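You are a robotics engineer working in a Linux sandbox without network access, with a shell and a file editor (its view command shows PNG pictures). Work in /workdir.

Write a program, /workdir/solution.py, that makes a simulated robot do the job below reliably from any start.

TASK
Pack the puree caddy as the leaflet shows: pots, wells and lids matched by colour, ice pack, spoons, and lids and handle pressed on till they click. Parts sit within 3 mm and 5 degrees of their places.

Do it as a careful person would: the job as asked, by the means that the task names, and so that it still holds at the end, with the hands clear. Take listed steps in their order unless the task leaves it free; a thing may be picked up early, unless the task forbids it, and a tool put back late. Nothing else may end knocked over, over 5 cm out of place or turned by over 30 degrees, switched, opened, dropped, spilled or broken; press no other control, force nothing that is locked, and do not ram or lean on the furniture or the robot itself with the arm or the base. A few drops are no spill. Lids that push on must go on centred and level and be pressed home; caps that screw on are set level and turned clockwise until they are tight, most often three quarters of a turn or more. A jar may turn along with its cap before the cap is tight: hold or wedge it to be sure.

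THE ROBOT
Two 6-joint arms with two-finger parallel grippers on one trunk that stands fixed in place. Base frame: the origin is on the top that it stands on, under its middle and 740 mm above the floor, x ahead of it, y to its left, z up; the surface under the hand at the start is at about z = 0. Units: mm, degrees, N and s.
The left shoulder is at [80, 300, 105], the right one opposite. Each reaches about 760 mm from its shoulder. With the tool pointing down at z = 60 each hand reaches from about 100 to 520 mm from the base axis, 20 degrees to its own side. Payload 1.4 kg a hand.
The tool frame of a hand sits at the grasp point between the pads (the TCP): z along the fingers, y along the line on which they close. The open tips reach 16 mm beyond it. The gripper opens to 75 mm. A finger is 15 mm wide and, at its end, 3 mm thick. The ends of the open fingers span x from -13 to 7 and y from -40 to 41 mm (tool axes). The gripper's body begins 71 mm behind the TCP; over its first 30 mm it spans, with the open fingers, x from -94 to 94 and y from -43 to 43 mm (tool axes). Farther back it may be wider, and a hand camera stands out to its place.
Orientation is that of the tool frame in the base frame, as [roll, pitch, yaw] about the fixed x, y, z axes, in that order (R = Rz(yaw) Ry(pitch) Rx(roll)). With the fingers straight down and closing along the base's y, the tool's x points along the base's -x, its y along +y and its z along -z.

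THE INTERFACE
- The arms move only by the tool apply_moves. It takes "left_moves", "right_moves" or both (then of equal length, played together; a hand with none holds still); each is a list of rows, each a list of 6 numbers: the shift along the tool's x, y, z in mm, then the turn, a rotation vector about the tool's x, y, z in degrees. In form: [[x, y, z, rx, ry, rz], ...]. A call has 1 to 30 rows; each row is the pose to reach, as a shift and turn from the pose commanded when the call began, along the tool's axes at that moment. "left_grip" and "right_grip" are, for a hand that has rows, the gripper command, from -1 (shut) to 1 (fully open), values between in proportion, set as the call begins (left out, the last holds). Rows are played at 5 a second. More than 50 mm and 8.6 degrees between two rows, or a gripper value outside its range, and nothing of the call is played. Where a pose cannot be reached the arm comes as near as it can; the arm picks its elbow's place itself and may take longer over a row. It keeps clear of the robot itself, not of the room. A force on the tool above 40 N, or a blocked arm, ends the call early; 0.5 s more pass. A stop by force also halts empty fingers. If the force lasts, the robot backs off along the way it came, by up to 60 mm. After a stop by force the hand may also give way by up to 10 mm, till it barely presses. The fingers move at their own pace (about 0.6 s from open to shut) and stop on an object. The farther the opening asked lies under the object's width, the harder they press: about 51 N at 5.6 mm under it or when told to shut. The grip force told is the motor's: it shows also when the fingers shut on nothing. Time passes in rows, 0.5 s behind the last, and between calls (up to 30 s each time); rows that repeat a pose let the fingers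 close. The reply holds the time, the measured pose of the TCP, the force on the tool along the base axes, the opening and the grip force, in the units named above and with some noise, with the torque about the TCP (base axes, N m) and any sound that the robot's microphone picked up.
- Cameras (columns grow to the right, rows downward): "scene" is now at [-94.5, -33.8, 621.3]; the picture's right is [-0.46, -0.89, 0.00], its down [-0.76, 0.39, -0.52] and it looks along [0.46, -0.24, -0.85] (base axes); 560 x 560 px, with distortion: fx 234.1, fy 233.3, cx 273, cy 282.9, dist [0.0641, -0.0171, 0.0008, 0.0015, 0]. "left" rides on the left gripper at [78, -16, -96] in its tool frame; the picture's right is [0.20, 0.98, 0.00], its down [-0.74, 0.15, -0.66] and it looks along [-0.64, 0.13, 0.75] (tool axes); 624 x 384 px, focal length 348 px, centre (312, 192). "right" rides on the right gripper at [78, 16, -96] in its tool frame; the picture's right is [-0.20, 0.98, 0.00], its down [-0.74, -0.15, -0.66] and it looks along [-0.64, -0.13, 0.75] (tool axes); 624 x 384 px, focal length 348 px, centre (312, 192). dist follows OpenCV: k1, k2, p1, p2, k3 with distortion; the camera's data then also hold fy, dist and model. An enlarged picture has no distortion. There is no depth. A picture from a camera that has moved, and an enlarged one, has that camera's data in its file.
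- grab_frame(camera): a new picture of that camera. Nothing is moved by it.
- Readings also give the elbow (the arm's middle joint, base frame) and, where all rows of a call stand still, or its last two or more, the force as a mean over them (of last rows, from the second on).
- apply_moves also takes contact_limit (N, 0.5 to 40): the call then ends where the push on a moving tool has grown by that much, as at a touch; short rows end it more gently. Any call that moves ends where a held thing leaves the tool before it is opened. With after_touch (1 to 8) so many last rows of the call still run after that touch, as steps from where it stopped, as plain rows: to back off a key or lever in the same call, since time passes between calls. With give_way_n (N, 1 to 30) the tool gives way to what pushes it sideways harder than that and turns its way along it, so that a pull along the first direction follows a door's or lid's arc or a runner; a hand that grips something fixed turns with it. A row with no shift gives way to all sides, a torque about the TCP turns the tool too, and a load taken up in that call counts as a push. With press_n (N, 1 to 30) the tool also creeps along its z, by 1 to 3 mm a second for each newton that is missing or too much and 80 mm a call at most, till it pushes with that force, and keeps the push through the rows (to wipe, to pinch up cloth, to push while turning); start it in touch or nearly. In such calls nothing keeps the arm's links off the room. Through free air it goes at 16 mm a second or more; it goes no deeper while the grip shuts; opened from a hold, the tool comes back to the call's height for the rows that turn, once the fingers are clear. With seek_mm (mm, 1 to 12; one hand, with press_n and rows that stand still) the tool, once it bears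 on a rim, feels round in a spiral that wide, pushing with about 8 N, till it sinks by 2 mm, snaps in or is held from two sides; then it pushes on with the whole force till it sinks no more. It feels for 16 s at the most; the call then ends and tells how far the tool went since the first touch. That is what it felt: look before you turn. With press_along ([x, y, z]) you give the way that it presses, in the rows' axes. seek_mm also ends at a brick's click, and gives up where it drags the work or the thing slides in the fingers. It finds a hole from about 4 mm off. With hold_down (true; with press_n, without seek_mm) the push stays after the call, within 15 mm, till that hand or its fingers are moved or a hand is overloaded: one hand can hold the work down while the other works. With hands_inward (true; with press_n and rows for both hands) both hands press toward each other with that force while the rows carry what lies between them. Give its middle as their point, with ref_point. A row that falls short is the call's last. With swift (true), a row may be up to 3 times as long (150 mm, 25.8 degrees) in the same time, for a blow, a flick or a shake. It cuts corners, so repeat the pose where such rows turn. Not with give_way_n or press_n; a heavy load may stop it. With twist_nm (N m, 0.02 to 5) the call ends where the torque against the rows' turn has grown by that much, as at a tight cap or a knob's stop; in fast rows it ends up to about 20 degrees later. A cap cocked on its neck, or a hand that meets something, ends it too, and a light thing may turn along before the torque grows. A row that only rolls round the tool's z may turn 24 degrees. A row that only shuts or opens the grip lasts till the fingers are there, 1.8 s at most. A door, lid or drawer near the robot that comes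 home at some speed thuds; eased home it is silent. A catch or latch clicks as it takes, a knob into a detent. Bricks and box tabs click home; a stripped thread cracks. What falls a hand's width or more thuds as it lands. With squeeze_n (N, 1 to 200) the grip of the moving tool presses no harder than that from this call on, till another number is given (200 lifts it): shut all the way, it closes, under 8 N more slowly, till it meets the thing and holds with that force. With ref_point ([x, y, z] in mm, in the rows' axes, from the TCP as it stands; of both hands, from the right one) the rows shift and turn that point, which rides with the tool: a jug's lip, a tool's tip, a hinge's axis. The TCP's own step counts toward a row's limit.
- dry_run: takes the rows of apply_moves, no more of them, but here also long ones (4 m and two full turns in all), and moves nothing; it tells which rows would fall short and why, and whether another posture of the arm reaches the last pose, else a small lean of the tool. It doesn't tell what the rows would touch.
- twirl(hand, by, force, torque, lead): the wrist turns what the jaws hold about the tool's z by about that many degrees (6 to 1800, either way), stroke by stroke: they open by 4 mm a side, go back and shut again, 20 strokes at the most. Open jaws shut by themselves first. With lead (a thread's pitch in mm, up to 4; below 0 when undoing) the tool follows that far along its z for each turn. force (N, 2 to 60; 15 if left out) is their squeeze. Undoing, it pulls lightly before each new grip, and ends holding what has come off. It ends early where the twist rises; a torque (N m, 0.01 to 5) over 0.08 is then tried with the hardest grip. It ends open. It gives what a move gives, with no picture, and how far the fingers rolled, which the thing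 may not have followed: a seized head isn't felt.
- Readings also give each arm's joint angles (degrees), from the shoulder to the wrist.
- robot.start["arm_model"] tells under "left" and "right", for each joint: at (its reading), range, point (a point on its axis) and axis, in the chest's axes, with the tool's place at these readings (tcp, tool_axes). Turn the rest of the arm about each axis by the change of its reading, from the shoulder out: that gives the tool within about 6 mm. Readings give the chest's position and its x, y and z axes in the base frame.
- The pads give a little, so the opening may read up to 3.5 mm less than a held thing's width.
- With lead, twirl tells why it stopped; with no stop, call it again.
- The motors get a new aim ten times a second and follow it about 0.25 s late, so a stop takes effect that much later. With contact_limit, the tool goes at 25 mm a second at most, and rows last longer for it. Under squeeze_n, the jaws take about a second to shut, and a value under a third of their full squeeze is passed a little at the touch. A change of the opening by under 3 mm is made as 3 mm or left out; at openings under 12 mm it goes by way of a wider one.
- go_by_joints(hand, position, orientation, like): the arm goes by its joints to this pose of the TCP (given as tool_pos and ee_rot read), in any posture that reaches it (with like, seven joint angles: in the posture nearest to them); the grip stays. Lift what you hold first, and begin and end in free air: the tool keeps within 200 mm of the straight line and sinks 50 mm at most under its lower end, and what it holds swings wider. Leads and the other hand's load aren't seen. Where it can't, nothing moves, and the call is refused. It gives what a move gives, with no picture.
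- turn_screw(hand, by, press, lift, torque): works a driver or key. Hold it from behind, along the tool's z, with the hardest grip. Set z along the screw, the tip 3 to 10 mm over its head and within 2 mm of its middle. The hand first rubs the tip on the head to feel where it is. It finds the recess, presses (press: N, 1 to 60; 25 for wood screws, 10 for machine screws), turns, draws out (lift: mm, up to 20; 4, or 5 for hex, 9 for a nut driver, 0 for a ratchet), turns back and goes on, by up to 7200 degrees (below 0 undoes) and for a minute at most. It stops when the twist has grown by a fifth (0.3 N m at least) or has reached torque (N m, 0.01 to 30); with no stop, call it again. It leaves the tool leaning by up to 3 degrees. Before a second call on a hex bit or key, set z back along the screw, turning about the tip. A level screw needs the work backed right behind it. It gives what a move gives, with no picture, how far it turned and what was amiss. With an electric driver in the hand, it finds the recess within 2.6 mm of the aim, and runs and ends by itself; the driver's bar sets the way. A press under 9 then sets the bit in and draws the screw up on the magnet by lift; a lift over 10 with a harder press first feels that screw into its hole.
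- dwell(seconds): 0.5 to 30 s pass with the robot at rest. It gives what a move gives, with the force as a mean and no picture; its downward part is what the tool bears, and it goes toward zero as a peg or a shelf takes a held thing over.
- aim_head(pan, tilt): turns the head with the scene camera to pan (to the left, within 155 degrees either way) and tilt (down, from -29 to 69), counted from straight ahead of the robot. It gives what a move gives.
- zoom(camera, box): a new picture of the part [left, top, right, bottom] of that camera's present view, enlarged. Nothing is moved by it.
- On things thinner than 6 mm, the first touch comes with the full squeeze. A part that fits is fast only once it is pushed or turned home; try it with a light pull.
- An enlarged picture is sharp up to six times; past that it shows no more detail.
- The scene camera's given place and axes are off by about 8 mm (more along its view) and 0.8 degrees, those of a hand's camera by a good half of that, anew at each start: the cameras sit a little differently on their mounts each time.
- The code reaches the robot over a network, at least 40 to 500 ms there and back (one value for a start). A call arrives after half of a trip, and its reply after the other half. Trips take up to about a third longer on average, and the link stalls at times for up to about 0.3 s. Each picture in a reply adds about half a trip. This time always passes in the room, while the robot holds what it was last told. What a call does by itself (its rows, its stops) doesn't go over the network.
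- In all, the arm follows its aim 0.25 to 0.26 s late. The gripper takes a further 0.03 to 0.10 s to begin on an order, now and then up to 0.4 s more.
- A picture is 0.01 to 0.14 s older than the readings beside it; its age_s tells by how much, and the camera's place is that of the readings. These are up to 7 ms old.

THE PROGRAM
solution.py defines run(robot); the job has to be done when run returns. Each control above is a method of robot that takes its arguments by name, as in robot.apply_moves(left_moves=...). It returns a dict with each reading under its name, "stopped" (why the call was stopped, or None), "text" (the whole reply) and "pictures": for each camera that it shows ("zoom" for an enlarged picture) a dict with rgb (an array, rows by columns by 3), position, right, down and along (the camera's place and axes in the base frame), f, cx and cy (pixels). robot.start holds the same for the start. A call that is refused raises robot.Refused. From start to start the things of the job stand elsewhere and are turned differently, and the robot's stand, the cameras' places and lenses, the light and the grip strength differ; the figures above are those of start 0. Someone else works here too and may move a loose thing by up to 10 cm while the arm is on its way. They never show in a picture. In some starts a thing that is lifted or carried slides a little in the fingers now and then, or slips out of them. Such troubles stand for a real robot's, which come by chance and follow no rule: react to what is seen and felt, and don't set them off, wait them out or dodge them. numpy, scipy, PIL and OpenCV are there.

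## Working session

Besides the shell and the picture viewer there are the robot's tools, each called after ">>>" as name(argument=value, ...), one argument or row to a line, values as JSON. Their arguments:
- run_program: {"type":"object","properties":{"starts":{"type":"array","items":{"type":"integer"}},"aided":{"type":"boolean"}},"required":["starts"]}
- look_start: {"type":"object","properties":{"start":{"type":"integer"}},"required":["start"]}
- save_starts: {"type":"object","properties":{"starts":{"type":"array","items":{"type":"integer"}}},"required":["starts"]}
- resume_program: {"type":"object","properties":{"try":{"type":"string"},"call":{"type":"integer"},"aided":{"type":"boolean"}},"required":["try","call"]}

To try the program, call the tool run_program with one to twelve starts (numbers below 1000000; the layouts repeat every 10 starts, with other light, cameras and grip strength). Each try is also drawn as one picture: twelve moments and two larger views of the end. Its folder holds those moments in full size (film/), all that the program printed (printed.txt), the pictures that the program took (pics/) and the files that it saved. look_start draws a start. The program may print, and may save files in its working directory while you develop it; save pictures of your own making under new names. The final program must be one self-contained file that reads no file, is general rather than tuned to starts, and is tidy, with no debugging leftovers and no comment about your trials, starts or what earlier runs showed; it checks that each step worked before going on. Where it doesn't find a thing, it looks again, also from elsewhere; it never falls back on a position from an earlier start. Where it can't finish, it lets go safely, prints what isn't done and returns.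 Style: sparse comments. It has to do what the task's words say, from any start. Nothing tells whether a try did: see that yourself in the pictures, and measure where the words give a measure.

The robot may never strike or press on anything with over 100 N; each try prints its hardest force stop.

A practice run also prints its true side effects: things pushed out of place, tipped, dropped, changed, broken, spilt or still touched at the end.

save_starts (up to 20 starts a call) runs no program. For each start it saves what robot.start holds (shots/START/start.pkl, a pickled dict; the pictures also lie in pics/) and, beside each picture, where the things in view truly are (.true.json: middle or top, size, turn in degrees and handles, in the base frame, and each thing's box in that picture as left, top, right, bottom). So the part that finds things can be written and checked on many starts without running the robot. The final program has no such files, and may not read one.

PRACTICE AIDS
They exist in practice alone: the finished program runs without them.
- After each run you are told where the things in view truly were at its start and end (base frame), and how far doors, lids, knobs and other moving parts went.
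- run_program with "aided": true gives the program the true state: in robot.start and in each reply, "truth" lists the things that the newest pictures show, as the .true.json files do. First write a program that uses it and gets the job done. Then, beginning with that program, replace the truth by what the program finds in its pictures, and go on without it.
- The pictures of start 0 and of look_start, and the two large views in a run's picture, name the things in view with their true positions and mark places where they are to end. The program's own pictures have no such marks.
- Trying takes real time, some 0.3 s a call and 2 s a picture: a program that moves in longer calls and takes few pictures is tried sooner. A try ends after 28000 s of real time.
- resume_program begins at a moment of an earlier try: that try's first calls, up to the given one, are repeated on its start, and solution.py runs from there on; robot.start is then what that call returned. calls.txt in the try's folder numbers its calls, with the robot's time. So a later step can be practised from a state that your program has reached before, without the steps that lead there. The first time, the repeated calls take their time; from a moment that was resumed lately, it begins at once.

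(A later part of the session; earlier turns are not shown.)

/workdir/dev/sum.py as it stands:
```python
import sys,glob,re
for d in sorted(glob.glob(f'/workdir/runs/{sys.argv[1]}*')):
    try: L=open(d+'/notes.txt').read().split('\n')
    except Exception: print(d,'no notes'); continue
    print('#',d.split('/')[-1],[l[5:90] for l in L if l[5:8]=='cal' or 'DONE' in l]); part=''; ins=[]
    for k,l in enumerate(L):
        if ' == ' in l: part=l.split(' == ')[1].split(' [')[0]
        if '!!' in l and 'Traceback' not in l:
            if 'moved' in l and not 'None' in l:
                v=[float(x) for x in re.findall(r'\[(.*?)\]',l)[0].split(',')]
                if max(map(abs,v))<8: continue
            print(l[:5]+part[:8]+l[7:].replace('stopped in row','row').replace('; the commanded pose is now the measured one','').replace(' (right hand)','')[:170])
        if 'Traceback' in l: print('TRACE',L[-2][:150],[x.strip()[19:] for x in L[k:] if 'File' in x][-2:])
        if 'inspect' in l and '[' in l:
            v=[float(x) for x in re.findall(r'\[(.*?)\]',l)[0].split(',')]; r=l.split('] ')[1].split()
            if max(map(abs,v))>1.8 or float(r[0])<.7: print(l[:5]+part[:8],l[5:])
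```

>>> run_program(
  starts=[300,301,302,303,304,305,306,307,308,309],
)

```text
start 300: the program ran to its end; ended at 695 s after 532 calls; force stops 0; side effects: none; picture: runs/037_start300/film.png
truly, at the start (base frame, mm): puree caddy middle [284.0, -241.0, 15.0], turned -91.0 degrees; carrot puree pot middle [318.0, 69.0, 39.0], turned -112.0 degrees; pea puree pot middle [238.0, -32.0, 39.0], turned -92.0 degrees; plum puree pot middle [323.0, -27.0, 39.0], turned -72.0 degrees; banana puree pot middle [233.0, 64.0, 39.0], turned -52.0 degrees; ice pack middle [420.0, 26.0, 35.0], turned -87.0 degrees; feeding spoon middle [395.0, -440.0, 71.0], turned -90.0 degrees; feeding spoon middle [395.0, -520.0, 71.0], turned -90.0 degrees; orange pot lid middle [240.0, -528.0, 15.0], turned -90.0 degrees; green pot lid middle [325.0, -432.0, 15.0], turned -90.0 degrees; purple pot lid middle [240.0, -432.0, 15.0], turned -90.0 degrees; yellow pot lid middle [325.0, -528.0, 15.0], turned -90.0 degrees; caddy handle middle [437.0, -480.0, 70.0], turned -90.0 degrees; right caddy parts board middle [325.0, -480.0, 17.0], turned -90.0 degrees; small laundry bin middle [305.0, -735.0, 38.0], turned -90.0 degrees; orange t-shirt middle [317.0, -742.0, 33.0], its own corners (two of the hem, then the upper outer ends) [[262.0, -773.0, 6.0], [273.0, -707.0, 6.0], [298.0, -658.0, 8.0], [345.0, -766.0, 5.0]], the middle of its top edge [317.0, -680.0, 31.0], 21% lying open
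truly, at the end (base frame, mm): puree caddy middle [284.0, -242.0, 15.0], turned -91.0 degrees; carrot puree pot middle [334.0, -200.0, 31.0], turned -91.0 degrees; pea puree pot middle [332.0, -285.0, 31.0], turned -91.0 degrees; plum puree pot middle [234.0, -199.0, 31.0], turned -92.0 degrees; banana puree pot middle [232.0, -282.0, 31.0], turned -92.0 degrees; ice pack middle [284.0, -242.0, 37.0], turned -91.0 degrees; feeding spoon middle [229.0, -341.0, 66.0], turned -93.0 degrees; feeding spoon middle [333.0, -342.0, 66.0], turned -92.0 degrees; orange pot lid middle [334.0, -200.0, 55.0], turned -50.0 degrees; green pot lid middle [332.0, -285.0, 55.0], turned -90.0 degrees; purple pot lid middle [234.0, -199.0, 55.0], turned -10.0 degrees; yellow pot lid middle [232.0, -282.0, 55.0], turned -110.0 degrees; caddy handle middle [284.0, -242.0, 67.0], turned -91.0 degrees; right caddy parts board middle [325.0, -480.0, 17.0], turned -90.0 degrees; small laundry bin middle [305.0, -735.0, 38.0], turned -90.0 degrees; orange t-shirt middle [317.0, -742.0, 33.0], its own corners (two of the hem, then the upper outer ends) [[262.0, -773.0, 6.0], [273.0, -707.0, 6.0], [298.0, -658.0, 8.0], [345.0, -766.0, 5.0]], the middle of its top edge [317.0, -680.0, 31.0], 21% lying open
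The caddy is packed.

start 301: the program ran to its end; ended at 1033 s after 673 calls; force stops 0; side effects: none; picture: runs/037_start301/film.png
truly, at the start (base frame, mm): puree caddy middle [279.0, -237.0, 15.0], turned -95.0 degrees; carrot puree pot middle [330.0, 59.0, 39.0], turned -112.0 degrees; pea puree pot middle [250.0, -41.0, 39.0], turned -92.0 degrees; plum puree pot middle [335.0, -37.0, 39.0], turned -72.0 degrees; banana puree pot middle [245.0, 55.0, 39.0], turned -52.0 degrees; ice pack middle [432.0, 16.0, 35.0], turned -87.0 degrees; feeding spoon middle [395.0, -440.0, 71.0], turned -90.0 degrees; feeding spoon middle [395.0, -520.0, 71.0], turned -90.0 degrees; orange pot lid middle [240.0, -528.0, 15.0], turned -90.0 degrees; green pot lid middle [325.0, -432.0, 15.0], turned -90.0 degrees; purple pot lid middle [240.0, -432.0, 15.0], turned -90.0 degrees; yellow pot lid middle [325.0, -528.0, 15.0], turned -90.0 degrees; caddy handle middle [437.0, -480.0, 70.0], turned -90.0 degrees; right caddy parts board middle [325.0, -480.0, 17.0], turned -90.0 degrees; small laundry bin middle [305.0, -735.0, 38.0], turned -90.0 degrees; orange t-shirt middle [317.0, -742.0, 33.0], its own corners (two of the hem, then the upper outer ends) [[262.0, -773.0, 6.0], [273.0, -707.0, 6.0], [298.0, -658.0, 8.0], [345.0, -766.0, 5.0]], the middle of its top edge [317.0, -680.0, 31.0], 21% lying open
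truly, at the end (base frame, mm): puree caddy middle [279.0, -238.0, 15.0], turned -95.0 degrees; carrot puree pot middle [332.0, -200.0, 31.0], turned -94.0 degrees; pea puree pot middle [325.0, -284.0, 31.0], turned -90.0 degrees; plum puree pot middle [231.0, -192.0, 31.0], turned -94.0 degrees; banana puree pot middle [226.0, -276.0, 31.0], turned -95.0 degrees; ice pack middle [279.0, -238.0, 37.0], turned -95.0 degrees; feeding spoon middle [219.0, -333.0, 66.0], turned -94.0 degrees; feeding spoon middle [323.0, -342.0, 66.0], turned -95.0 degrees; orange pot lid middle [332.0, -200.0, 55.0], turned -71.0 degrees; green pot lid middle [325.0, -284.0, 55.0], turned -90.0 degrees; purple pot lid middle [231.0, -192.0, 55.0], turned -10.0 degrees; yellow pot lid middle [226.0, -276.0, 55.0], turned -110.0 degrees; caddy handle middle [279.0, -238.0, 67.0], turned -95.0 degrees; right caddy parts board middle [325.0, -480.0, 17.0], turned -90.0 degrees; small laundry bin middle [305.0, -735.0, 38.0], turned -90.0 degrees; orange t-shirt middle [317.0, -742.0, 33.0], its own corners (two of the hem, then the upper outer ends) [[262.0, -773.0, 6.0], [273.0, -707.0, 6.0], [298.0, -658.0, 8.0], [345.0, -766.0, 5.0]], the middle of its top edge [317.0, -680.0, 31.0], 21% lying open
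Trying again: the plum pot would not line up.
Trying again: the banana pot slipped out of the fingers.
The caddy is packed.

start 302: the program ran to its end; ended at 768 s after 558 calls; force stops 0; side effects: none; picture: runs/037_start302/film.png
truly, at the start (base frame, mm): puree caddy middle [288.0, -231.0, 15.0], turned -93.0 degrees; carrot puree pot middle [324.0, 58.0, 39.0], turned -115.0 degrees; pea puree pot middle [239.0, -38.0, 39.0], turned -95.0 degrees; plum puree pot middle [324.0, -38.0, 39.0], turned -75.0 degrees; banana puree pot middle [239.0, 58.0, 39.0], turned -55.0 degrees; ice pack middle [424.0, 10.0, 35.0], turned -90.0 degrees; feeding spoon middle [399.0, -448.0, 71.0], turned -95.0 degrees; feeding spoon middle [392.0, -528.0, 71.0], turned -95.0 degrees; orange pot lid middle [237.0, -522.0, 15.0], turned -95.0 degrees; green pot lid middle [330.0, -434.0, 15.0], turned -95.0 degrees; purple pot lid middle [245.0, -427.0, 15.0], turned -95.0 degrees; yellow pot lid middle [321.0, -530.0, 15.0], turned -95.0 degrees; caddy handle middle [437.0, -492.0, 70.0], turned -95.0 degrees; right caddy parts board middle [326.0, -482.0, 17.0], turned -95.0 degrees; small laundry bin middle [305.0, -735.0, 38.0], turned -90.0 degrees; orange t-shirt middle [317.0, -742.0, 33.0], its own corners (two of the hem, then the upper outer ends) [[262.0, -773.0, 6.0], [273.0, -707.0, 6.0], [298.0, -658.0, 8.0], [345.0, -766.0, 5.0]], the middle of its top edge [317.0, -680.0, 31.0], 21% lying open
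truly, at the end (base frame, mm): puree caddy middle [288.0, -231.0, 15.0], turned -93.0 degrees; carrot puree pot middle [339.0, -192.0, 31.0], turned -93.0 degrees; pea puree pot middle [335.0, -276.0, 31.0], turned -93.0 degrees; plum puree pot middle [239.0, -187.0, 31.0], turned -94.0 degrees; banana puree pot middle [236.0, -271.0, 31.0], turned -93.0 degrees; ice pack middle [287.0, -231.0, 37.0], turned -93.0 degrees; feeding spoon middle [231.0, -329.0, 66.0], turned -93.0 degrees; feeding spoon middle [334.0, -334.0, 66.0], turned -94.0 degrees; orange pot lid middle [339.0, -192.0, 55.0], turned -55.0 degrees; green pot lid middle [335.0, -276.0, 55.0], turned -55.0 degrees; purple pot lid middle [239.0, -187.0, 55.0], turned -35.0 degrees; yellow pot lid middle [236.0, -271.0, 55.0], turned -115.0 degrees; caddy handle middle [288.0, -231.0, 67.0], turned -93.0 degrees; right caddy parts board middle [326.0, -482.0, 17.0], turned -95.0 degrees; small laundry bin middle [305.0, -735.0, 38.0], turned -90.0 degrees; orange t-shirt middle [317.0, -742.0, 33.0], its own corners (two of the hem, then the upper outer ends) [[262.0, -773.0, 6.0], [273.0, -707.0, 6.0], [298.0, -658.0, 8.0], [345.0, -766.0, 5.0]], the middle of its top edge [317.0, -680.0, 31.0], 21% lying open
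Trying again: the handle is not between the fingers.
The caddy is packed.

start 303: the simulator could not run this start; take another

start 304: the program ran to its end; ended at 695 s after 589 calls; force stops 0; side effects: none; picture: runs/037_start304/film.png
truly, at the start (base frame, mm): puree caddy middle [262.0, -242.0, 15.0], turned -89.0 degrees; carrot puree pot middle [315.0, 65.0, 39.0], turned -109.0 degrees; pea puree pot middle [240.0, -39.0, 39.0], turned -89.0 degrees; plum puree pot middle [325.0, -31.0, 39.0], turned -69.0 degrees; banana puree pot middle [230.0, 56.0, 39.0], turned -49.0 degrees; ice pack middle [419.0, 27.0, 35.0], turned -84.0 degrees; feeding spoon middle [392.0, -442.0, 71.0], turned -89.0 degrees; feeding spoon middle [393.0, -522.0, 71.0], turned -89.0 degrees; orange pot lid middle [238.0, -532.0, 15.0], turned -89.0 degrees; green pot lid middle [322.0, -435.0, 15.0], turned -89.0 degrees; purple pot lid middle [237.0, -436.0, 15.0], turned -89.0 degrees; yellow pot lid middle [323.0, -531.0, 15.0], turned -89.0 degrees; caddy handle middle [435.0, -481.0, 70.0], turned -89.0 degrees; right caddy parts board middle [323.0, -483.0, 17.0], turned -89.0 degrees; small laundry bin middle [305.0, -735.0, 38.0], turned -90.0 degrees; orange t-shirt middle [317.0, -742.0, 33.0], its own corners (two of the hem, then the upper outer ends) [[262.0, -773.0, 6.0], [273.0, -707.0, 6.0], [298.0, -658.0, 8.0], [345.0, -766.0, 5.0]], the middle of its top edge [317.0, -680.0, 31.0], 21% lying open
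truly, at the end (base frame, mm): puree caddy middle [262.0, -243.0, 15.0], turned -89.0 degrees; carrot puree pot middle [310.0, -200.0, 31.0], turned -88.0 degrees; pea puree pot middle [313.0, -285.0, 31.0], turned -89.0 degrees; plum puree pot middle [212.0, -200.0, 31.0], turned -88.0 degrees; banana puree pot middle [212.0, -285.0, 31.0], turned -89.0 degrees; ice pack middle [261.0, -243.0, 37.0], turned -89.0 degrees; feeding spoon middle [211.0, -343.0, 66.0], turned -91.0 degrees; feeding spoon middle [314.0, -342.0, 66.0], turned -91.0 degrees; orange pot lid middle [310.0, -200.0, 55.0], turned -69.0 degrees; green pot lid middle [313.0, -285.0, 55.0], turned -69.0 degrees; purple pot lid middle [212.0, -200.0, 55.0], turned -28.0 degrees; yellow pot lid middle [212.0, -285.0, 55.0], turned -42.0 degrees; caddy handle middle [262.0, -243.0, 67.0], turned -89.0 degrees; right caddy parts board middle [323.0, -483.0, 17.0], turned -89.0 degrees; small laundry bin middle [305.0, -735.0, 38.0], turned -90.0 degrees; orange t-shirt middle [317.0, -742.0, 33.0], its own corners (two of the hem, then the upper outer ends) [[262.0, -773.0, 6.0], [273.0, -707.0, 6.0], [298.0, -658.0, 8.0], [345.0, -766.0, 5.0]], the middle of its top edge [317.0, -680.0, 31.0], 21% lying open
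Trying again: the yellow lid slipped out of the fingers.
Trying again: the ice pack slipped out of the fingers.
The caddy is packed.

start 305: the program ran to its end; ended at 760 s after 725 calls; force stops 0; side effects: banana pot on the floor; picture: runs/037_start305/film.png
truly, at the start (base frame, mm): puree caddy middle [284.0, -240.0, 15.0], turned -93.0 degrees; carrot puree pot middle [329.0, 63.0, 39.0], turned -112.0 degrees; pea puree pot middle [249.0, -37.0, 39.0], turned -92.0 degrees; plum puree pot middle [333.0, -33.0, 39.0], turned -72.0 degrees; banana puree pot middle [244.0, 59.0, 39.0], turned -52.0 degrees; ice pack middle [431.0, 20.0, 35.0], turned -87.0 degrees; feeding spoon middle [397.0, -448.0, 71.0], turned -89.0 degrees; feeding spoon middle [398.0, -528.0, 71.0], turned -89.0 degrees; orange pot lid middle [244.0, -539.0, 15.0], turned -89.0 degrees; green pot lid middle [327.0, -442.0, 15.0], turned -89.0 degrees; purple pot lid middle [242.0, -443.0, 15.0], turned -89.0 degrees; yellow pot lid middle [329.0, -537.0, 15.0], turned -89.0 degrees; caddy handle middle [440.0, -487.0, 70.0], turned -89.0 degrees; right caddy parts board middle [328.0, -490.0, 17.0], turned -89.0 degrees; small laundry bin middle [305.0, -735.0, 38.0], turned -90.0 degrees; orange t-shirt middle [317.0, -742.0, 33.0], its own corners (two of the hem, then the upper outer ends) [[262.0, -773.0, 6.0], [273.0, -707.0, 6.0], [298.0, -658.0, 8.0], [345.0, -766.0, 5.0]], the middle of its top edge [317.0, -680.0, 31.0], 21% lying open
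truly, at the end (base frame, mm): puree caddy middle [284.0, -240.0, 15.0], turned -93.0 degrees; carrot puree pot middle [334.0, -200.0, 31.0], turned -93.0 degrees; pea puree pot middle [331.0, -285.0, 31.0], turned -93.0 degrees; plum puree pot middle [235.0, -197.0, 31.0], turned -93.0 degrees; banana puree pot middle [-96.0, -392.0, -715.0], turned 159.0 degrees; ice pack middle [431.0, 20.0, 35.0], turned -87.0 degrees; feeding spoon middle [397.0, -448.0, 71.0], turned -89.0 degrees; feeding spoon middle [398.0, -528.0, 71.0], turned -89.0 degrees; orange pot lid middle [244.0, -539.0, 15.0], turned -89.0 degrees; green pot lid middle [327.0, -442.0, 15.0], turned -89.0 degrees; purple pot lid middle [242.0, -443.0, 15.0], turned -89.0 degrees; yellow pot lid middle [329.0, -537.0, 15.0], turned -89.0 degrees; caddy handle middle [440.0, -487.0, 70.0], turned -89.0 degrees; right caddy parts board middle [328.0, -490.0, 17.0], turned -89.0 degrees; small laundry bin middle [305.0, -735.0, 38.0], turned -90.0 degrees; orange t-shirt middle [317.0, -742.0, 33.0], its own corners (two of the hem, then the upper outer ends) [[262.0, -773.0, 6.0], [273.0, -707.0, 6.0], [298.0, -658.0, 8.0], [345.0, -766.0, 5.0]], the middle of its top edge [317.0, -680.0, 31.0], 21% lying open
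Trying again: the banana pot slipped out of the fingers.
Trying again: the banana pot was not found.
Trying again: the banana pot was not found.
Trying again: the banana pot was not found.
Trying again: the banana pot was not found.
Trying again: the banana pot was not found.
Trying again: the banana pot was not found.
Stopped: the banana pot could not be packed.
Not packed: banana pot, orange lid, green lid, purple lid, yellow lid, ice pack, far spoon, near spoon, handle.

start 306: the program ran to its end; ended at 637 s after 571 calls; force stops 0; side effects: none; picture: runs/037_start306/film.png
truly, at the start (base frame, mm): puree caddy middle [293.0, -243.0, 15.0], turned -90.0 degrees; carrot puree pot middle [338.0, 72.0, 39.0], turned -119.0 degrees; pea puree pot middle [247.0, -18.0, 39.0], turned -99.0 degrees; plum puree pot middle [332.0, -24.0, 39.0], turned -79.0 degrees; banana puree pot middle [254.0, 78.0, 39.0], turned -59.0 degrees; ice pack middle [435.0, 17.0, 35.0], turned -94.0 degrees; feeding spoon middle [393.0, -440.0, 71.0], turned -89.0 degrees; feeding spoon middle [394.0, -520.0, 71.0], turned -89.0 degrees; orange pot lid middle [239.0, -529.0, 15.0], turned -89.0 degrees; green pot lid middle [323.0, -432.0, 15.0], turned -89.0 degrees; purple pot lid middle [238.0, -433.0, 15.0], turned -89.0 degrees; yellow pot lid middle [324.0, -528.0, 15.0], turned -89.0 degrees; caddy handle middle [435.0, -479.0, 70.0], turned -89.0 degrees; right caddy parts board middle [323.0, -480.0, 17.0], turned -89.0 degrees; small laundry bin middle [305.0, -735.0, 38.0], turned -90.0 degrees; orange t-shirt middle [317.0, -742.0, 33.0], its own corners (two of the hem, then the upper outer ends) [[262.0, -773.0, 6.0], [273.0, -707.0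, 6.0], [298.0, -658.0, 8.0], [345.0, -766.0, 5.0]], the middle of its top edge [317.0, -680.0, 31.0], 21% lying open
truly, at the end (base frame, mm): puree caddy middle [293.0, -243.0, 15.0], turned -90.0 degrees; carrot puree pot middle [342.0, -199.0, 31.0], turned -89.0 degrees; pea puree pot middle [344.0, -286.0, 31.0], turned -91.0 degrees; plum puree pot middle [242.0, -202.0, 31.0], turned -90.0 degrees; banana puree pot middle [243.0, -285.0, 31.0], turned -90.0 degrees; ice pack middle [293.0, -242.0, 37.0], turned -89.0 degrees; feeding spoon middle [242.0, -343.0, 66.0], turned -89.0 degrees; feeding spoon middle [345.0, -342.0, 66.0], turned -93.0 degrees; orange pot lid middle [342.0, -199.0, 55.0], turned -70.0 degrees; green pot lid middle [344.0, -286.0, 55.0], turned -69.0 degrees; purple pot lid middle [242.0, -202.0, 55.0], turned -9.0 degrees; yellow pot lid middle [243.0, -285.0, 55.0], turned -110.0 degrees; caddy handle middle [293.0, -243.0, 67.0], turned -90.0 degrees; right caddy parts board middle [324.0, -481.0, 17.0], turned -89.0 degrees; small laundry bin middle [305.0, -735.0, 38.0], turned -90.0 degrees; orange t-shirt middle [317.0, -742.0, 33.0], its own corners (two of the hem, then the upper outer ends) [[262.0, -773.0, 6.0], [273.0, -707.0, 6.0], [298.0, -658.0, 8.0], [345.0, -766.0, 5.0]], the middle of its top edge [317.0, -680.0, 31.0], 21% lying open
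The caddy is packed.

start 307: the simulator could not run this start; take another

start 308: the program ran to its end; ended at 705 s after 563 calls; force stops 0; side effects: none; picture: runs/037_start308/film.png
truly, at the start (base frame, mm): puree caddy middle [288.0, -237.0, 15.0], turned -95.0 degrees; carrot puree pot middle [331.0, 65.0, 39.0], turned -121.0 degrees; pea puree pot middle [237.0, -22.0, 39.0], turned -101.0 degrees; plum puree pot middle [321.0, -31.0, 39.0], turned -81.0 degrees; banana puree pot middle [246.0, 73.0, 39.0], turned -61.0 degrees; ice pack middle [426.0, 7.0, 35.0], turned -96.0 degrees; feeding spoon middle [395.0, -440.0, 71.0], turned -90.0 degrees; feeding spoon middle [395.0, -520.0, 71.0], turned -90.0 degrees; orange pot lid middle [240.0, -528.0, 15.0], turned -90.0 degrees; green pot lid middle [325.0, -432.0, 15.0], turned -90.0 degrees; purple pot lid middle [240.0, -432.0, 15.0], turned -90.0 degrees; yellow pot lid middle [325.0, -528.0, 15.0], turned -90.0 degrees; caddy handle middle [437.0, -480.0, 70.0], turned -90.0 degrees; right caddy parts board middle [325.0, -480.0, 17.0], turned -90.0 degrees; small laundry bin middle [305.0, -735.0, 38.0], turned -90.0 degrees; orange t-shirt middle [317.0, -742.0, 33.0], its own corners (two of the hem, then the upper outer ends) [[262.0, -773.0, 6.0], [273.0, -707.0, 6.0], [298.0, -658.0, 8.0], [345.0, -766.0, 5.0]], the middle of its top edge [317.0, -680.0, 31.0], 21% lying open
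truly, at the end (base frame, mm): puree caddy middle [288.0, -237.0, 15.0], turned -95.0 degrees; carrot puree pot middle [341.0, -199.0, 31.0], turned -94.0 degrees; pea puree pot middle [334.0, -283.0, 31.0], turned -93.0 degrees; plum puree pot middle [241.0, -192.0, 31.0], turned -95.0 degrees; banana puree pot middle [235.0, -275.0, 31.0], turned -94.0 degrees; ice pack middle [289.0, -237.0, 37.0], turned -95.0 degrees; feeding spoon middle [228.0, -333.0, 66.0], turned -97.0 degrees; feeding spoon middle [332.0, -342.0, 66.0], turned -92.0 degrees; orange pot lid middle [341.0, -199.0, 55.0], turned -70.0 degrees; green pot lid middle [334.0, -283.0, 55.0], turned -50.0 degrees; purple pot lid middle [241.0, -192.0, 55.0], turned -14.0 degrees; yellow pot lid middle [235.0, -275.0, 55.0], turned -109.0 degrees; caddy handle middle [288.0, -237.0, 67.0], turned -95.0 degrees; right caddy parts board middle [325.0, -480.0, 17.0], turned -90.0 degrees; small laundry bin middle [305.0, -735.0, 38.0], turned -90.0 degrees; orange t-shirt middle [317.0, -742.0, 33.0], its own corners (two of the hem, then the upper outer ends) [[262.0, -773.0, 6.0], [273.0, -707.0, 6.0], [298.0, -658.0, 8.0], [345.0, -766.0, 5.0]], the middle of its top edge [317.0, -680.0, 31.0], 21% lying open
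Trying again: the purple lid is not between the fingers.
The caddy is packed.

start 309: the program ran to its end; ended at 601 s after 532 calls; force stops 0; side effects: none; picture: runs/037_start309/film.png
truly, at the start (base frame, mm): puree caddy middle [281.0, -231.0, 15.0], turned -87.0 degrees; carrot puree pot middle [332.0, 70.0, 39.0], turned -115.0 degrees; pea puree pot middle [247.0, -26.0, 39.0], turned -95.0 degrees; plum puree pot middle [332.0, -26.0, 39.0], turned -75.0 degrees; banana puree pot middle [247.0, 70.0, 39.0], turned -55.0 degrees; ice pack middle [432.0, 22.0, 35.0], turned -90.0 degrees; feeding spoon middle [382.0, -442.0, 71.0], turned -87.0 degrees; feeding spoon middle [386.0, -522.0, 71.0], turned -87.0 degrees; orange pot lid middle [232.0, -538.0, 15.0], turned -87.0 degrees; green pot lid middle [312.0, -438.0, 15.0], turned -87.0 degrees; purple pot lid middle [227.0, -442.0, 15.0], turned -87.0 degrees; yellow pot lid middle [317.0, -533.0, 15.0], turned -87.0 degrees; caddy handle middle [426.0, -479.0, 70.0], turned -87.0 degrees; right caddy parts board middle [314.0, -485.0, 17.0], turned -87.0 degrees; small laundry bin middle [305.0, -735.0, 38.0], turned -90.0 degrees; orange t-shirt middle [317.0, -742.0, 33.0], its own corners (two of the hem, then the upper outer ends) [[262.0, -773.0, 6.0], [273.0, -707.0, 6.0], [298.0, -658.0, 8.0], [345.0, -766.0, 5.0]], the middle of its top edge [317.0, -680.0, 31.0], 21% lying open
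truly, at the end (base frame, mm): puree caddy middle [281.0, -231.0, 15.0], turned -87.0 degrees; carrot puree pot middle [328.0, -187.0, 31.0], turned -87.0 degrees; pea puree pot middle [333.0, -271.0, 31.0], turned -87.0 degrees; plum puree pot middle [229.0, -192.0, 31.0], turned -88.0 degrees; banana puree pot middle [233.0, -275.0, 31.0], turned -87.0 degrees; ice pack middle [280.0, -231.0, 37.0], turned -87.0 degrees; feeding spoon middle [233.0, -334.0, 66.0], turned -87.0 degrees; feeding spoon middle [337.0, -329.0, 66.0], turned -88.0 degrees; orange pot lid middle [328.0, -187.0, 55.0], turned -67.0 degrees; green pot lid middle [333.0, -271.0, 55.0], turned -67.0 degrees; purple pot lid middle [229.0, -192.0, 55.0], turned -7.0 degrees; yellow pot lid middle [233.0, -275.0, 55.0], turned -107.0 degrees; caddy handle middle [281.0, -231.0, 67.0], turned -87.0 degrees; right caddy parts board middle [314.0, -486.0, 17.0], turned -87.0 degrees; small laundry bin middle [305.0, -735.0, 38.0], turned -90.0 degrees; orange t-shirt middle [317.0, -742.0, 33.0], its own corners (two of the hem, then the upper outer ends) [[262.0, -773.0, 6.0], [273.0, -707.0, 6.0], [298.0, -658.0, 8.0], [345.0, -766.0, 5.0]], the middle of its top edge [317.0, -680.0, 31.0], 21% lying open
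The caddy is packed.
```

```bash
cd /workdir; python3 dev/sum.py 037 | grep -v measure_held | cut -c1-200
```

```text
# 037_start300 ['cal [277.4,-244.,30.] -91.40 16 [-26.9,-0.7]', 'DONE The caddy is packed.']
# 037_start301 ['cal [285.5,-239.2,30.] -94.92 16 [11.,0.5]', 'DONE The caddy is packed.']
 142 pea pot moved ice pack [0.2,1.8,-0.4,-8.6]
 278 plum pot Trying again: the plum pot would not line up.
 315 plum pot moved plum pot [7.5,11.2,2.7,1.]
 399 banana p STOP row 7: the held thing left the tool [216.1,-105.,129.4] [-2.5,-3.5,-1.9] 24.90
 401 banana p Trying again: the banana pot slipped out of the fingers.
 429 banana p body [229.1,-277.5,52.,0.,0.,15.1]
 546 green li moved near spoon [8.7,-1.8,-0.1,0.1]
 596 green li   inspect [1.9,-0.6,-1.2,-0.2,-0.1,0.] 0.81 210.00
 604 purple l moved near spoon [-12.9,2.2,0.4,0.1]
 967 handle SHORT steer [] [285.9,-251.7,140.,-1.2,17.8,84.7]
 973 handle SHORT steer [] [284.4,-241.7,130.9,0.3,14.5,85.3]
# 037_start302 ['cal [277.1,-234.7,30.] -93.36 16 [-7.8,2.1]', 'DONE The caddy is packed.']
 677 handle Trying again: the handle is not between the fingers.
# 037_start304 ['cal [261.6,-241.1,30.] -89.65 16 [-3.9,-4.8]', 'DONE The caddy is packed.']
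 389 yellow l STOP row 8: the held thing left the tool [235.4,-404.5,148.7] [0.9,0.5,0.] 0.00
 391 yellow l Trying again: the yellow lid slipped out of the fingers.
 466 ice pack STOP row 8: the held thing left the tool [314.6,-101.5,149.4] [-0.1,-0.2,1.1] 0.00
 467 ice pack Trying again: the ice pack slipped out of the fingers.
# 037_start305 ['cal [274.1,-237.5,30.] -92.45 16 [-8.,4.5]']
 190 plum pot body [219.5,-278.2,52.,0.,0.,17.5]
 214 banana p STOP row 7: the held thing left the tool [203.7,-87.7,129.9] [1.4,1.4,1.9] 20.30
 215 banana p Trying again: the banana pot slipped out of the fingers.
 334 banana p Trying again: the banana pot was not found.
 411 banana p Trying again: the banana pot was not found.
 508 banana p Trying again: the banana pot was not found.
 583 banana p Trying again: the banana pot was not found.
 679 banana p Trying again: the banana pot was not found.
 753 banana p Trying again: the banana pot was not found.
 758 banana p Stopped: the banana pot could not be packed.
 759 banana p Not packed: banana pot, orange lid, green lid, purple lid, yellow lid, ice pack, far spoon, near spoon, handle.
# 037_start306 ['cal [298.1,-243.5,30.] -89.64 16 [-7.3,-7.4]', 'DONE The caddy is packed.']
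  58 carrot p moved banana pot [-0.6,-0.,0.2,33.]
# 037_start308 ['cal [307.2,-239.9,30.] -94.65 16 [3.6,-6.2]', 'DONE The caddy is packed.']
 357 purple l Trying again: the purple lid is not between the fingers.
 365 purple l moved purple lid [52.1,-26.5,0.4,0.]
# 037_start309 ['cal [271.1,-229.3,30.] -87.77 16 [-8.1,13.9]', 'DONE The caddy is packed.']
```

```bash
cd /workdir; ls; wc -l src/*.py; cat dev/build.sh; cat dev/main.py; cat src/a_geometry.py src/b_arm.py
```

```text
__pycache__
dev
pics
runs
shots
solution.py
src
start0
  162 src/a_geometry.py
  205 src/b_arm.py
  219 src/c_vision.py
   70 src/d_caddy.py
  162 src/e_parts.py
  246 src/f_sight.py
  142 src/g_plan.py
  377 src/h_job.py
   11 src/i_run.py
 1594 total
#!/bin/bash
cd /workdir; cat src/[a-y]_*.py dev/hooks.py "$@" > solution.py; python3 -m py_compile solution.py
_run=run
def run(robot):
    try: _run(robot)
    except Exception: note('!!',_tb.format_exc())
    dump()
"""Packs the puree caddy with the right arm: pots, lids, ice pack, spoons, handle.

The arm and both cameras are first calibrated on the caddy's coloured rings. Each part is then
measured by fitting its outline to pictures: where it stands, in the fingers, and in its place.
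Lengths are in mm and angles in degrees; poses are 4x4 matrices in a frame level with the table.
"""
import contextlib
import itertools

import cv2
import numpy as np
from numpy.linalg import inv, norm
from scipy.ndimage import gaussian_filter1d
from scipy.optimize import least_squares, nnls
from scipy.spatial import ConvexHull
from scipy.spatial.transform import Rotation

UP = np.array([0.0, 0.0, 1.0])
FINGERS_DOWN = np.diag([-1.0, 1.0, -1.0])


class Trouble(Exception):
    """A step did not work."""


# ---------------------------------------------------------------- geometry

def rot(vector):
    return cv2.Rodrigues(np.radians(np.asarray(vector, float)))[0]


def rotvec(R):
    return Rotation.from_matrix(R).as_rotvec(degrees=True)


def pose(p=(0, 0, 0), R=np.eye(3)):
    T = np.eye(4)
    T[:3, :3], T[:3, 3] = R, p
    return T


def upright(p, yaw=0.0):
    return pose(p, rot(UP * yaw))


def tipped(p, tilt, toward):
    """Leaning by tilt, with its z toward a bearing."""
    return upright(p, toward) @ pose(R=rot([0, tilt, 0]))


def apply(T, points):
    return np.asarray(points, float) @ T[:3, :3].T + T[:3, 3]


def nudge(T, x):
    """T shifted by x[:3] and turned about its own origin by x[3:], both in the outer axes."""
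    return pose(T[:3, 3] + x[:3], rot(x[3:]) @ T[:3, :3])


def gap(A, B):
    """The nudge that takes A to B."""
    return np.r_[B[:3, 3] - A[:3, 3], rotvec(B[:3, :3] @ A[:3, :3].T)]


def raised(T, height):
    return pose(UP * height) @ T


def bearing(vector):
    return np.degrees(np.arctan2(vector[1], vector[0]))


def yaw_of(T):
    return bearing(T[:, 0])


def tilt_of(T):
    return np.degrees(np.arccos(np.clip(T[2, 2], -1, 1)))


def wrap(angle, period=360.0):
    return (angle + period / 2) % period - period / 2


def hand_pose(p, yaw, lean=0.0):
    """Fingers down, the camera looking along yaw, the tips leaning that way too."""
    return from_hand_angles(np.r_[p, 0, -lean, yaw])


def hand_angles(T):
    """A hand pose as position, swing and yaw; straight lines in these never pass the wrist's stop."""
    R = T[:3, :3] @ FINGERS_DOWN
    x, y, z, w = Rotation.from_matrix(R).as_quat()
    yaw = wrap(2 * np.degrees(np.arctan2(z, w)))
    return np.r_[T[:3, 3], rotvec(rot(-UP * yaw) @ R)[:2], yaw]


def from_hand_angles(x):
    return pose(x[:3], rot(UP * x[5]) @ rot([x[3], x[4], 0]) @ FINGERS_DOWN)


def circle(radius, z=0.0, count=48):
    a = np.linspace(0, 2 * np.pi, count, endpoint=False)
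    return np.c_[radius * np.cos(a), radius * np.sin(a), np.full(count, z)]


def turned(*profile, count=48):
    """Vertices of a body of revolution, from (radius, z) pairs."""
    return np.vstack([circle(r, z, count) for r, z in profile])


def block(x, y, z, rounding=0.0):
    """Vertices of a box over three (low, high) ranges."""
    corners = np.array(list(itertools.product(*[(a + rounding, b - rounding) for a, b in (x, y, z)])), float)
    if not rounding:
        return corners
    ball = turned(*[(np.cos(a), np.sin(a)) for a in np.radians(np.arange(-90, 91, 30))], count=12)
    return (corners[:, None] + rounding * ball).reshape(-1, 3)


def rod(a, b, radius):
    """Vertices of a cylinder between two points of the x-z plane."""
    a, b = np.array([a[0], 0, a[1]]), np.array([b[0], 0, b[1]])
    ring = circle(radius, count=24) @ rot([0, np.degrees(np.arctan2(*(b - a)[::2])), 0]).T
    return np.vstack([a + ring, b + ring])


class Solid:
    """A convex body."""

    def __init__(self, vertices):
        hull = ConvexHull(vertices)
        self.vertices = vertices[hull.vertices]
        self.faces = np.unique(hull.equations.round(4), axis=0)
        self.middle = np.r_[(vertices.min(0) + vertices.max(0)) / 2, 1]
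        self.radius = norm(vertices - self.middle[:3], axis=1).max()

    def hides(self, points, eye, grow):
        """Which of the points the body hides from the eye."""
        start = points @ self.faces[:, :3].T + self.faces[:, 3] - grow
        rate = (eye - points) @ self.faces[:, :3].T
        cross = -start / np.where(abs(rate) < 1e-9, 1e-9, rate)
        enter = np.where(rate <= -1e-9, cross, 0).max(1).clip(0)
        leave = np.where(rate > -1e-9, cross, 1).min(1)
        return enter < leave


def clearance(these, those, enough=20.0):
    """The least distance between two lists of placed solids."""
    these, those = ([apply(T, solid.vertices) for solid, T in group] for group in (these, those))
    boxes = np.array([[b.min(0), b.max(0)] for b in those])
    for a in these:
        apart = norm(np.maximum(boxes[:, 0] - a.max(0), a.min(0) - boxes[:, 1]).clip(0), axis=1)
        for i in np.argsort(apart):
            if apart[i] >= enough:
                break
            first = np.arange(len(a) + len(those[i])) < len(a)
            weights = np.vstack([np.vstack([a - a[0], a[0] - those[i]]).T, 2e3 * first, 2e3 * ~first])
            enough = min(enough, nnls(weights, np.array([0, 0, 0, 2e3, 2e3]), maxiter=5000)[1])
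    return enough


# ---------------------------------------------------------------- the arm

FINGER = [(16, -12, 6, 3), (-2, -32, 6, 9), (-20, -60, 7, 15), (-46, -92, 7, 23), (-70, -94, 7, 25)]
FINGERS = [Solid(np.array([[x, side * y, z] for z, a, b, thick in FINGER[i:i + 3] for x in (a, b) for y in (0, thick)], float))
           for side in (1, -1) for i in (0, 2)]
PALM = Solid(block((-94, 7), (-45, 45), (-150, -58)))
CAMERA = Solid(block((68, 102), (-1, 33), (-121, -87)))


def hand_solids(T, width):
    sides = [T @ pose([0, side * width / 2, 0]) for side in (1, 1, -1, -1)]
    return list(zip(FINGERS, sides)) + [(PALM, T), (CAMERA, T)]


class Kinematics:
    """The right arm's joints, and how far the true hand lies from where it is read."""

    # Base height and tilt, offsets of joints 2-6, their sag per N m, the camera's mount.
    PRIOR = np.array([0, 0.2, -1.1] + [0] * 5 + [0.06, 0.03, 0.5, 0.7, 0.3] + [0] * 6, float)
    SPREAD = np.array([8, 0.5, 0.6, 1, 1, 2, 2, 2.5] + [0.05, 0.08, 0.25, 0.3, 0.3] + [4] * 3 + [0.6] * 3)
    WEIGHTS = 9.81e-3 * np.array([1.3, 1.0, 0.4, 0.4, 0.7])

    def __init__(self, start):
        model = start["arm_model"]["right"]
        chest = pose(start["chest position"], np.array(start["chest axes"]).T)
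        self.used = [i for i, axis in enumerate(model["axis"]) if any(axis)]
        axes = np.array(model["axis"])[self.used] @ chest[:3, :3].T
        self.axes = axes / norm(axes, axis=1, keepdims=True)
        self.points = apply(chest, np.array(model["point"])[self.used])
        self.at = np.array(model["at"])[self.used]
        self.low, self.high = np.array(model["range"])[self.used].T
        self.home = chest @ pose(model["tcp"], Rotation.from_matrix(np.array(model["tool_axes"]).T).as_matrix())
        self.base = self.points[0]
        self.values = self.PRIOR.copy()

    def chain(self, q):
        T, axes, points = np.eye(4), [], []
        for axis, point, angle in zip(self.axes, self.points, q - self.at):
            axes.append(T[:3, :3] @ axis)
            points.append(apply(T, point))
            R = rot(axis * angle)
            T = T @ pose(point - R @ point, R)
        return T @ self.home, np.array(axes), np.array(points)

    def jacobian(self, q):
        T, axes, points = self.chain(q)
        return T, np.vstack([np.radians(np.cross(axes, T[:3, 3] - points)).T, axes.T])

    def error(self, q, values=None):
        """The transform from a read pose to the true one."""
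        v = self.values if values is None else values
        T, axes, p = self.chain(q)
        masses = np.array([(p[1] + p[2]) / 2, (p[2] + p[3]) / 2, p[4], p[5], apply(T, [0, 0, -90])])
        torque = np.array([np.cross(self.WEIGHTS[i:] @ (masses[i:] - p[i + 1]), -UP) @ axes[i + 1] for i in range(5)])
        bent = self.chain(q + np.r_[0, v[3:8] + v[8:13] * torque])[0]
        pivot = pose(self.base + [220, 60, 0])
        return pivot @ pose(UP * v[0], rot([v[1], v[2], 0])) @ inv(pivot) @ bent @ inv(T)

    def mount(self, values=None):
        v = self.values if values is None else values
        return pose(v[13:16], rot(v[16:19]))

    def fit(self, records, target):
        """Fits the errors, and the place of a level target, to its poses as the hand camera saw them."""
        noise = np.array([0.35, 0.35, 0.35, 0.12, 0.12, 0.12])

        def placed(x):
            return upright([x[0], x[1], target[2, 3]], x[2])

        def misses(x):
            return np.array([gap(placed(x), self.error(q, x[3:]) @ given @ self.mount(x[3:]) @ seen) for q, given, seen in records])

        start = np.r_[target[:2, 3], yaw_of(target), self.values]
        x = least_squares(lambda x: np.r_[(misses(x) / noise).ravel(), (x[3:] - self.PRIOR) / self.SPREAD,
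                                          (x[:3] - start[:3]) / [8, 8, 1.5]], start, method="lm", max_nfev=150).x
        self.values = x[3:]
        return placed(x)

    def solve(self, T):
        """Joint readings that put the true hand at T, or None; joint limits are not applied."""
        towards = bearing(T[:3, 3] - self.base)
        q = np.array([towards, 10, 100, 65, 90, wrap(towards - yaw_of(T) - 180)])
        target = T
        for i in range(30):
            now, J = self.jacobian(q)
            miss = gap(now, target)
            if norm(miss) < 0.02:
                if target is not T:
                    return q
                target = inv(self.error(q)) @ T
                continue
            step = np.linalg.solve(J.T @ J + 1e-3 * np.eye(6), J.T @ miss)
            q = q + step * min(1, 25 / abs(step).max())
        return None

    def margin(self, T, joints=6):
        """Degrees left to the nearest limit of the first so many joints, with the hand at T."""
        q = self.solve(T)
        if q is None:
            return -90.0
        return min(np.minimum(q - self.low, self.high - q)[:joints].min(), q[2] - 28)


class Arm:
    """Moves the right hand to true poses."""

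    def __init__(self, robot):
        self.robot = robot
        self.kin = Kinematics(robot.start)
        self.snaps = 0
        self.take(robot.start)
        self.command, self.command_known, self.short = self.read, True, False

    def take(self, reply):
        self.reply = reply
        self.snaps += "heard: snap" in reply.get("text", "")
        R = Rotation.from_euler("xyz", reply["right_ee_rot"], degrees=True).as_matrix()
        self.read = pose(reply["right_tool_pos"], R)
        self.q = np.array(reply["right_joint angles"])[self.kin.used]
        self.width = reply["right_width"]
        self.force = np.array(reply.get("right_mean force", reply["right_wrist_force"]))

    @property
    def pose(self):
        return self.kin.error(self.q) @ self.read

    def as_read(self, T):
        q = self.kin.solve(T)
        return inv(self.kin.error(self.q if q is None else q)) @ T

    def rows(self, commands):
        steps = [inv(self.command) @ C for C in commands]
        return [[float(x) for x in np.r_[S[:3, 3], rotvec(S[:3, :3])]] for S in steps]

    def meets_body(self, T):
        """Whether the robot's own body keeps the hand from a pose, or from pressing down there."""
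        out = (T[:3, 3] - self.kin.base) * [1, 1, 0]
        if norm(out) > 230:
            return False
        way = [self.as_read(pose(out / norm(out) * x + UP * z) @ T) for x, z in ((60, 90), (-10, -16))]
        return "body" in self.robot.dry_run(right_moves=self.rows(way))["text"]

    def play(self, commands, width=None, **options):
        """Plays commanded poses; returns why it was stopped, or None. A row that falls short ends it too."""
        if width is not None:
            options["right_grip"] = float(np.clip(width / 37.5 - 1, -1, 1))
        for i in range(0, len(commands), 30):
            self.take(self.robot.apply_moves(right_moves=self.rows(commands[i:i + 30]), **options))
            self.command = commands[i:i + 30][-1]
            astray = norm(gap(self.read, self.command)[:3]) > 9 + norm(self.force) / 2.5
            self.short = "out of reach" in self.reply["text"] or astray and not self.reply["stopped"]
            if self.reply["stopped"] or self.short:
                self.command, self.command_known = self.read, not self.short
                return self.reply["stopped"]
        return None

    def reset_command(self):
        """Commands the present pose outright, as rows that fell short leave the commanded one unknown."""
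        if not self.command_known:
            here, reply = self.read, self.reply
            with contextlib.suppress(self.robot.Refused):
                self.take(self.robot.go_by_joints(hand="right", position=reply["right_tool_pos"],
                                                  orientation=reply["right_ee_rot"], like=reply["right_joint angles"]))
                self.command, self.command_known = here, True

    def move(self, *targets, speed=150, **options):
        """Straight lines through the targets, easing in and out."""
        knots = np.array([hand_angles(T) for T in [self.command] + [self.as_read(T) for T in targets]])
        legs = np.diff(knots, axis=0)
        rows = np.maximum(norm(legs[:, :3], axis=1) / (speed / 5), norm(legs[:, 3:], axis=1) / 6.5) + 1e-3
        ends = np.r_[0, np.cumsum(rows)]
        pace = np.ones(int(np.ceil(ends[-1])) + (ends[-1] > 0.5))
        pace[[0, -1]] = 0.5
        commands = [from_hand_angles([np.interp(s, ends, column) for column in knots.T])
                    for s in np.cumsum(pace) / pace.sum() * ends[-1]]
        return self.play(commands + commands[-1:], **options)

    def steer(self, T, point, rise=None, **options):
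        """One step that works the trailing joints toward T, judged at a point that rides with the hand."""
        ride = pose(point)
        miss = gap(self.pose @ ride, T @ ride)
        miss[:3] *= 0.7 * min(1, 6 / (norm(miss[:3 if rise is None else 2]) + 1e-9))
        miss[3:] *= 0.5 * min(1, 4 / (norm(miss[3:]) + 1e-9))
        if rise is not None:
            miss[2] = rise
        return self.play([nudge(self.command @ ride, miss) @ inv(ride)] * 2, **options)

    def settle(self, T, point=(0, 0, 0), tolerance=0.6, tries=10):
        """Steers till the hand is at T; returns how far off it is left."""
        for left in range(tries, -1, -1):
            miss = gap(self.pose @ pose(point), T @ pose(point))
            if norm(miss[:3] * [1, 1, 0.6]) < tolerance and norm(miss[3:]) < tolerance + 0.3 or not left or self.steer(T, point):
                return norm(miss[:3])

    def grip(self, width, **options):
        self.play([self.command] * 5, width=width, **options)

    def solids(self):
        """The hand and the links, roughly."""
        joints = self.kin.chain(self.q)[2]
        ball = block((-45, 45), (-45, 45), (-45, 45), 40)
        links = [(Solid(np.vstack([ball + a, ball + b])), np.eye(4)) for a, b in zip(joints, joints[1:])]
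        return hand_solids(self.pose, self.width) + links
```

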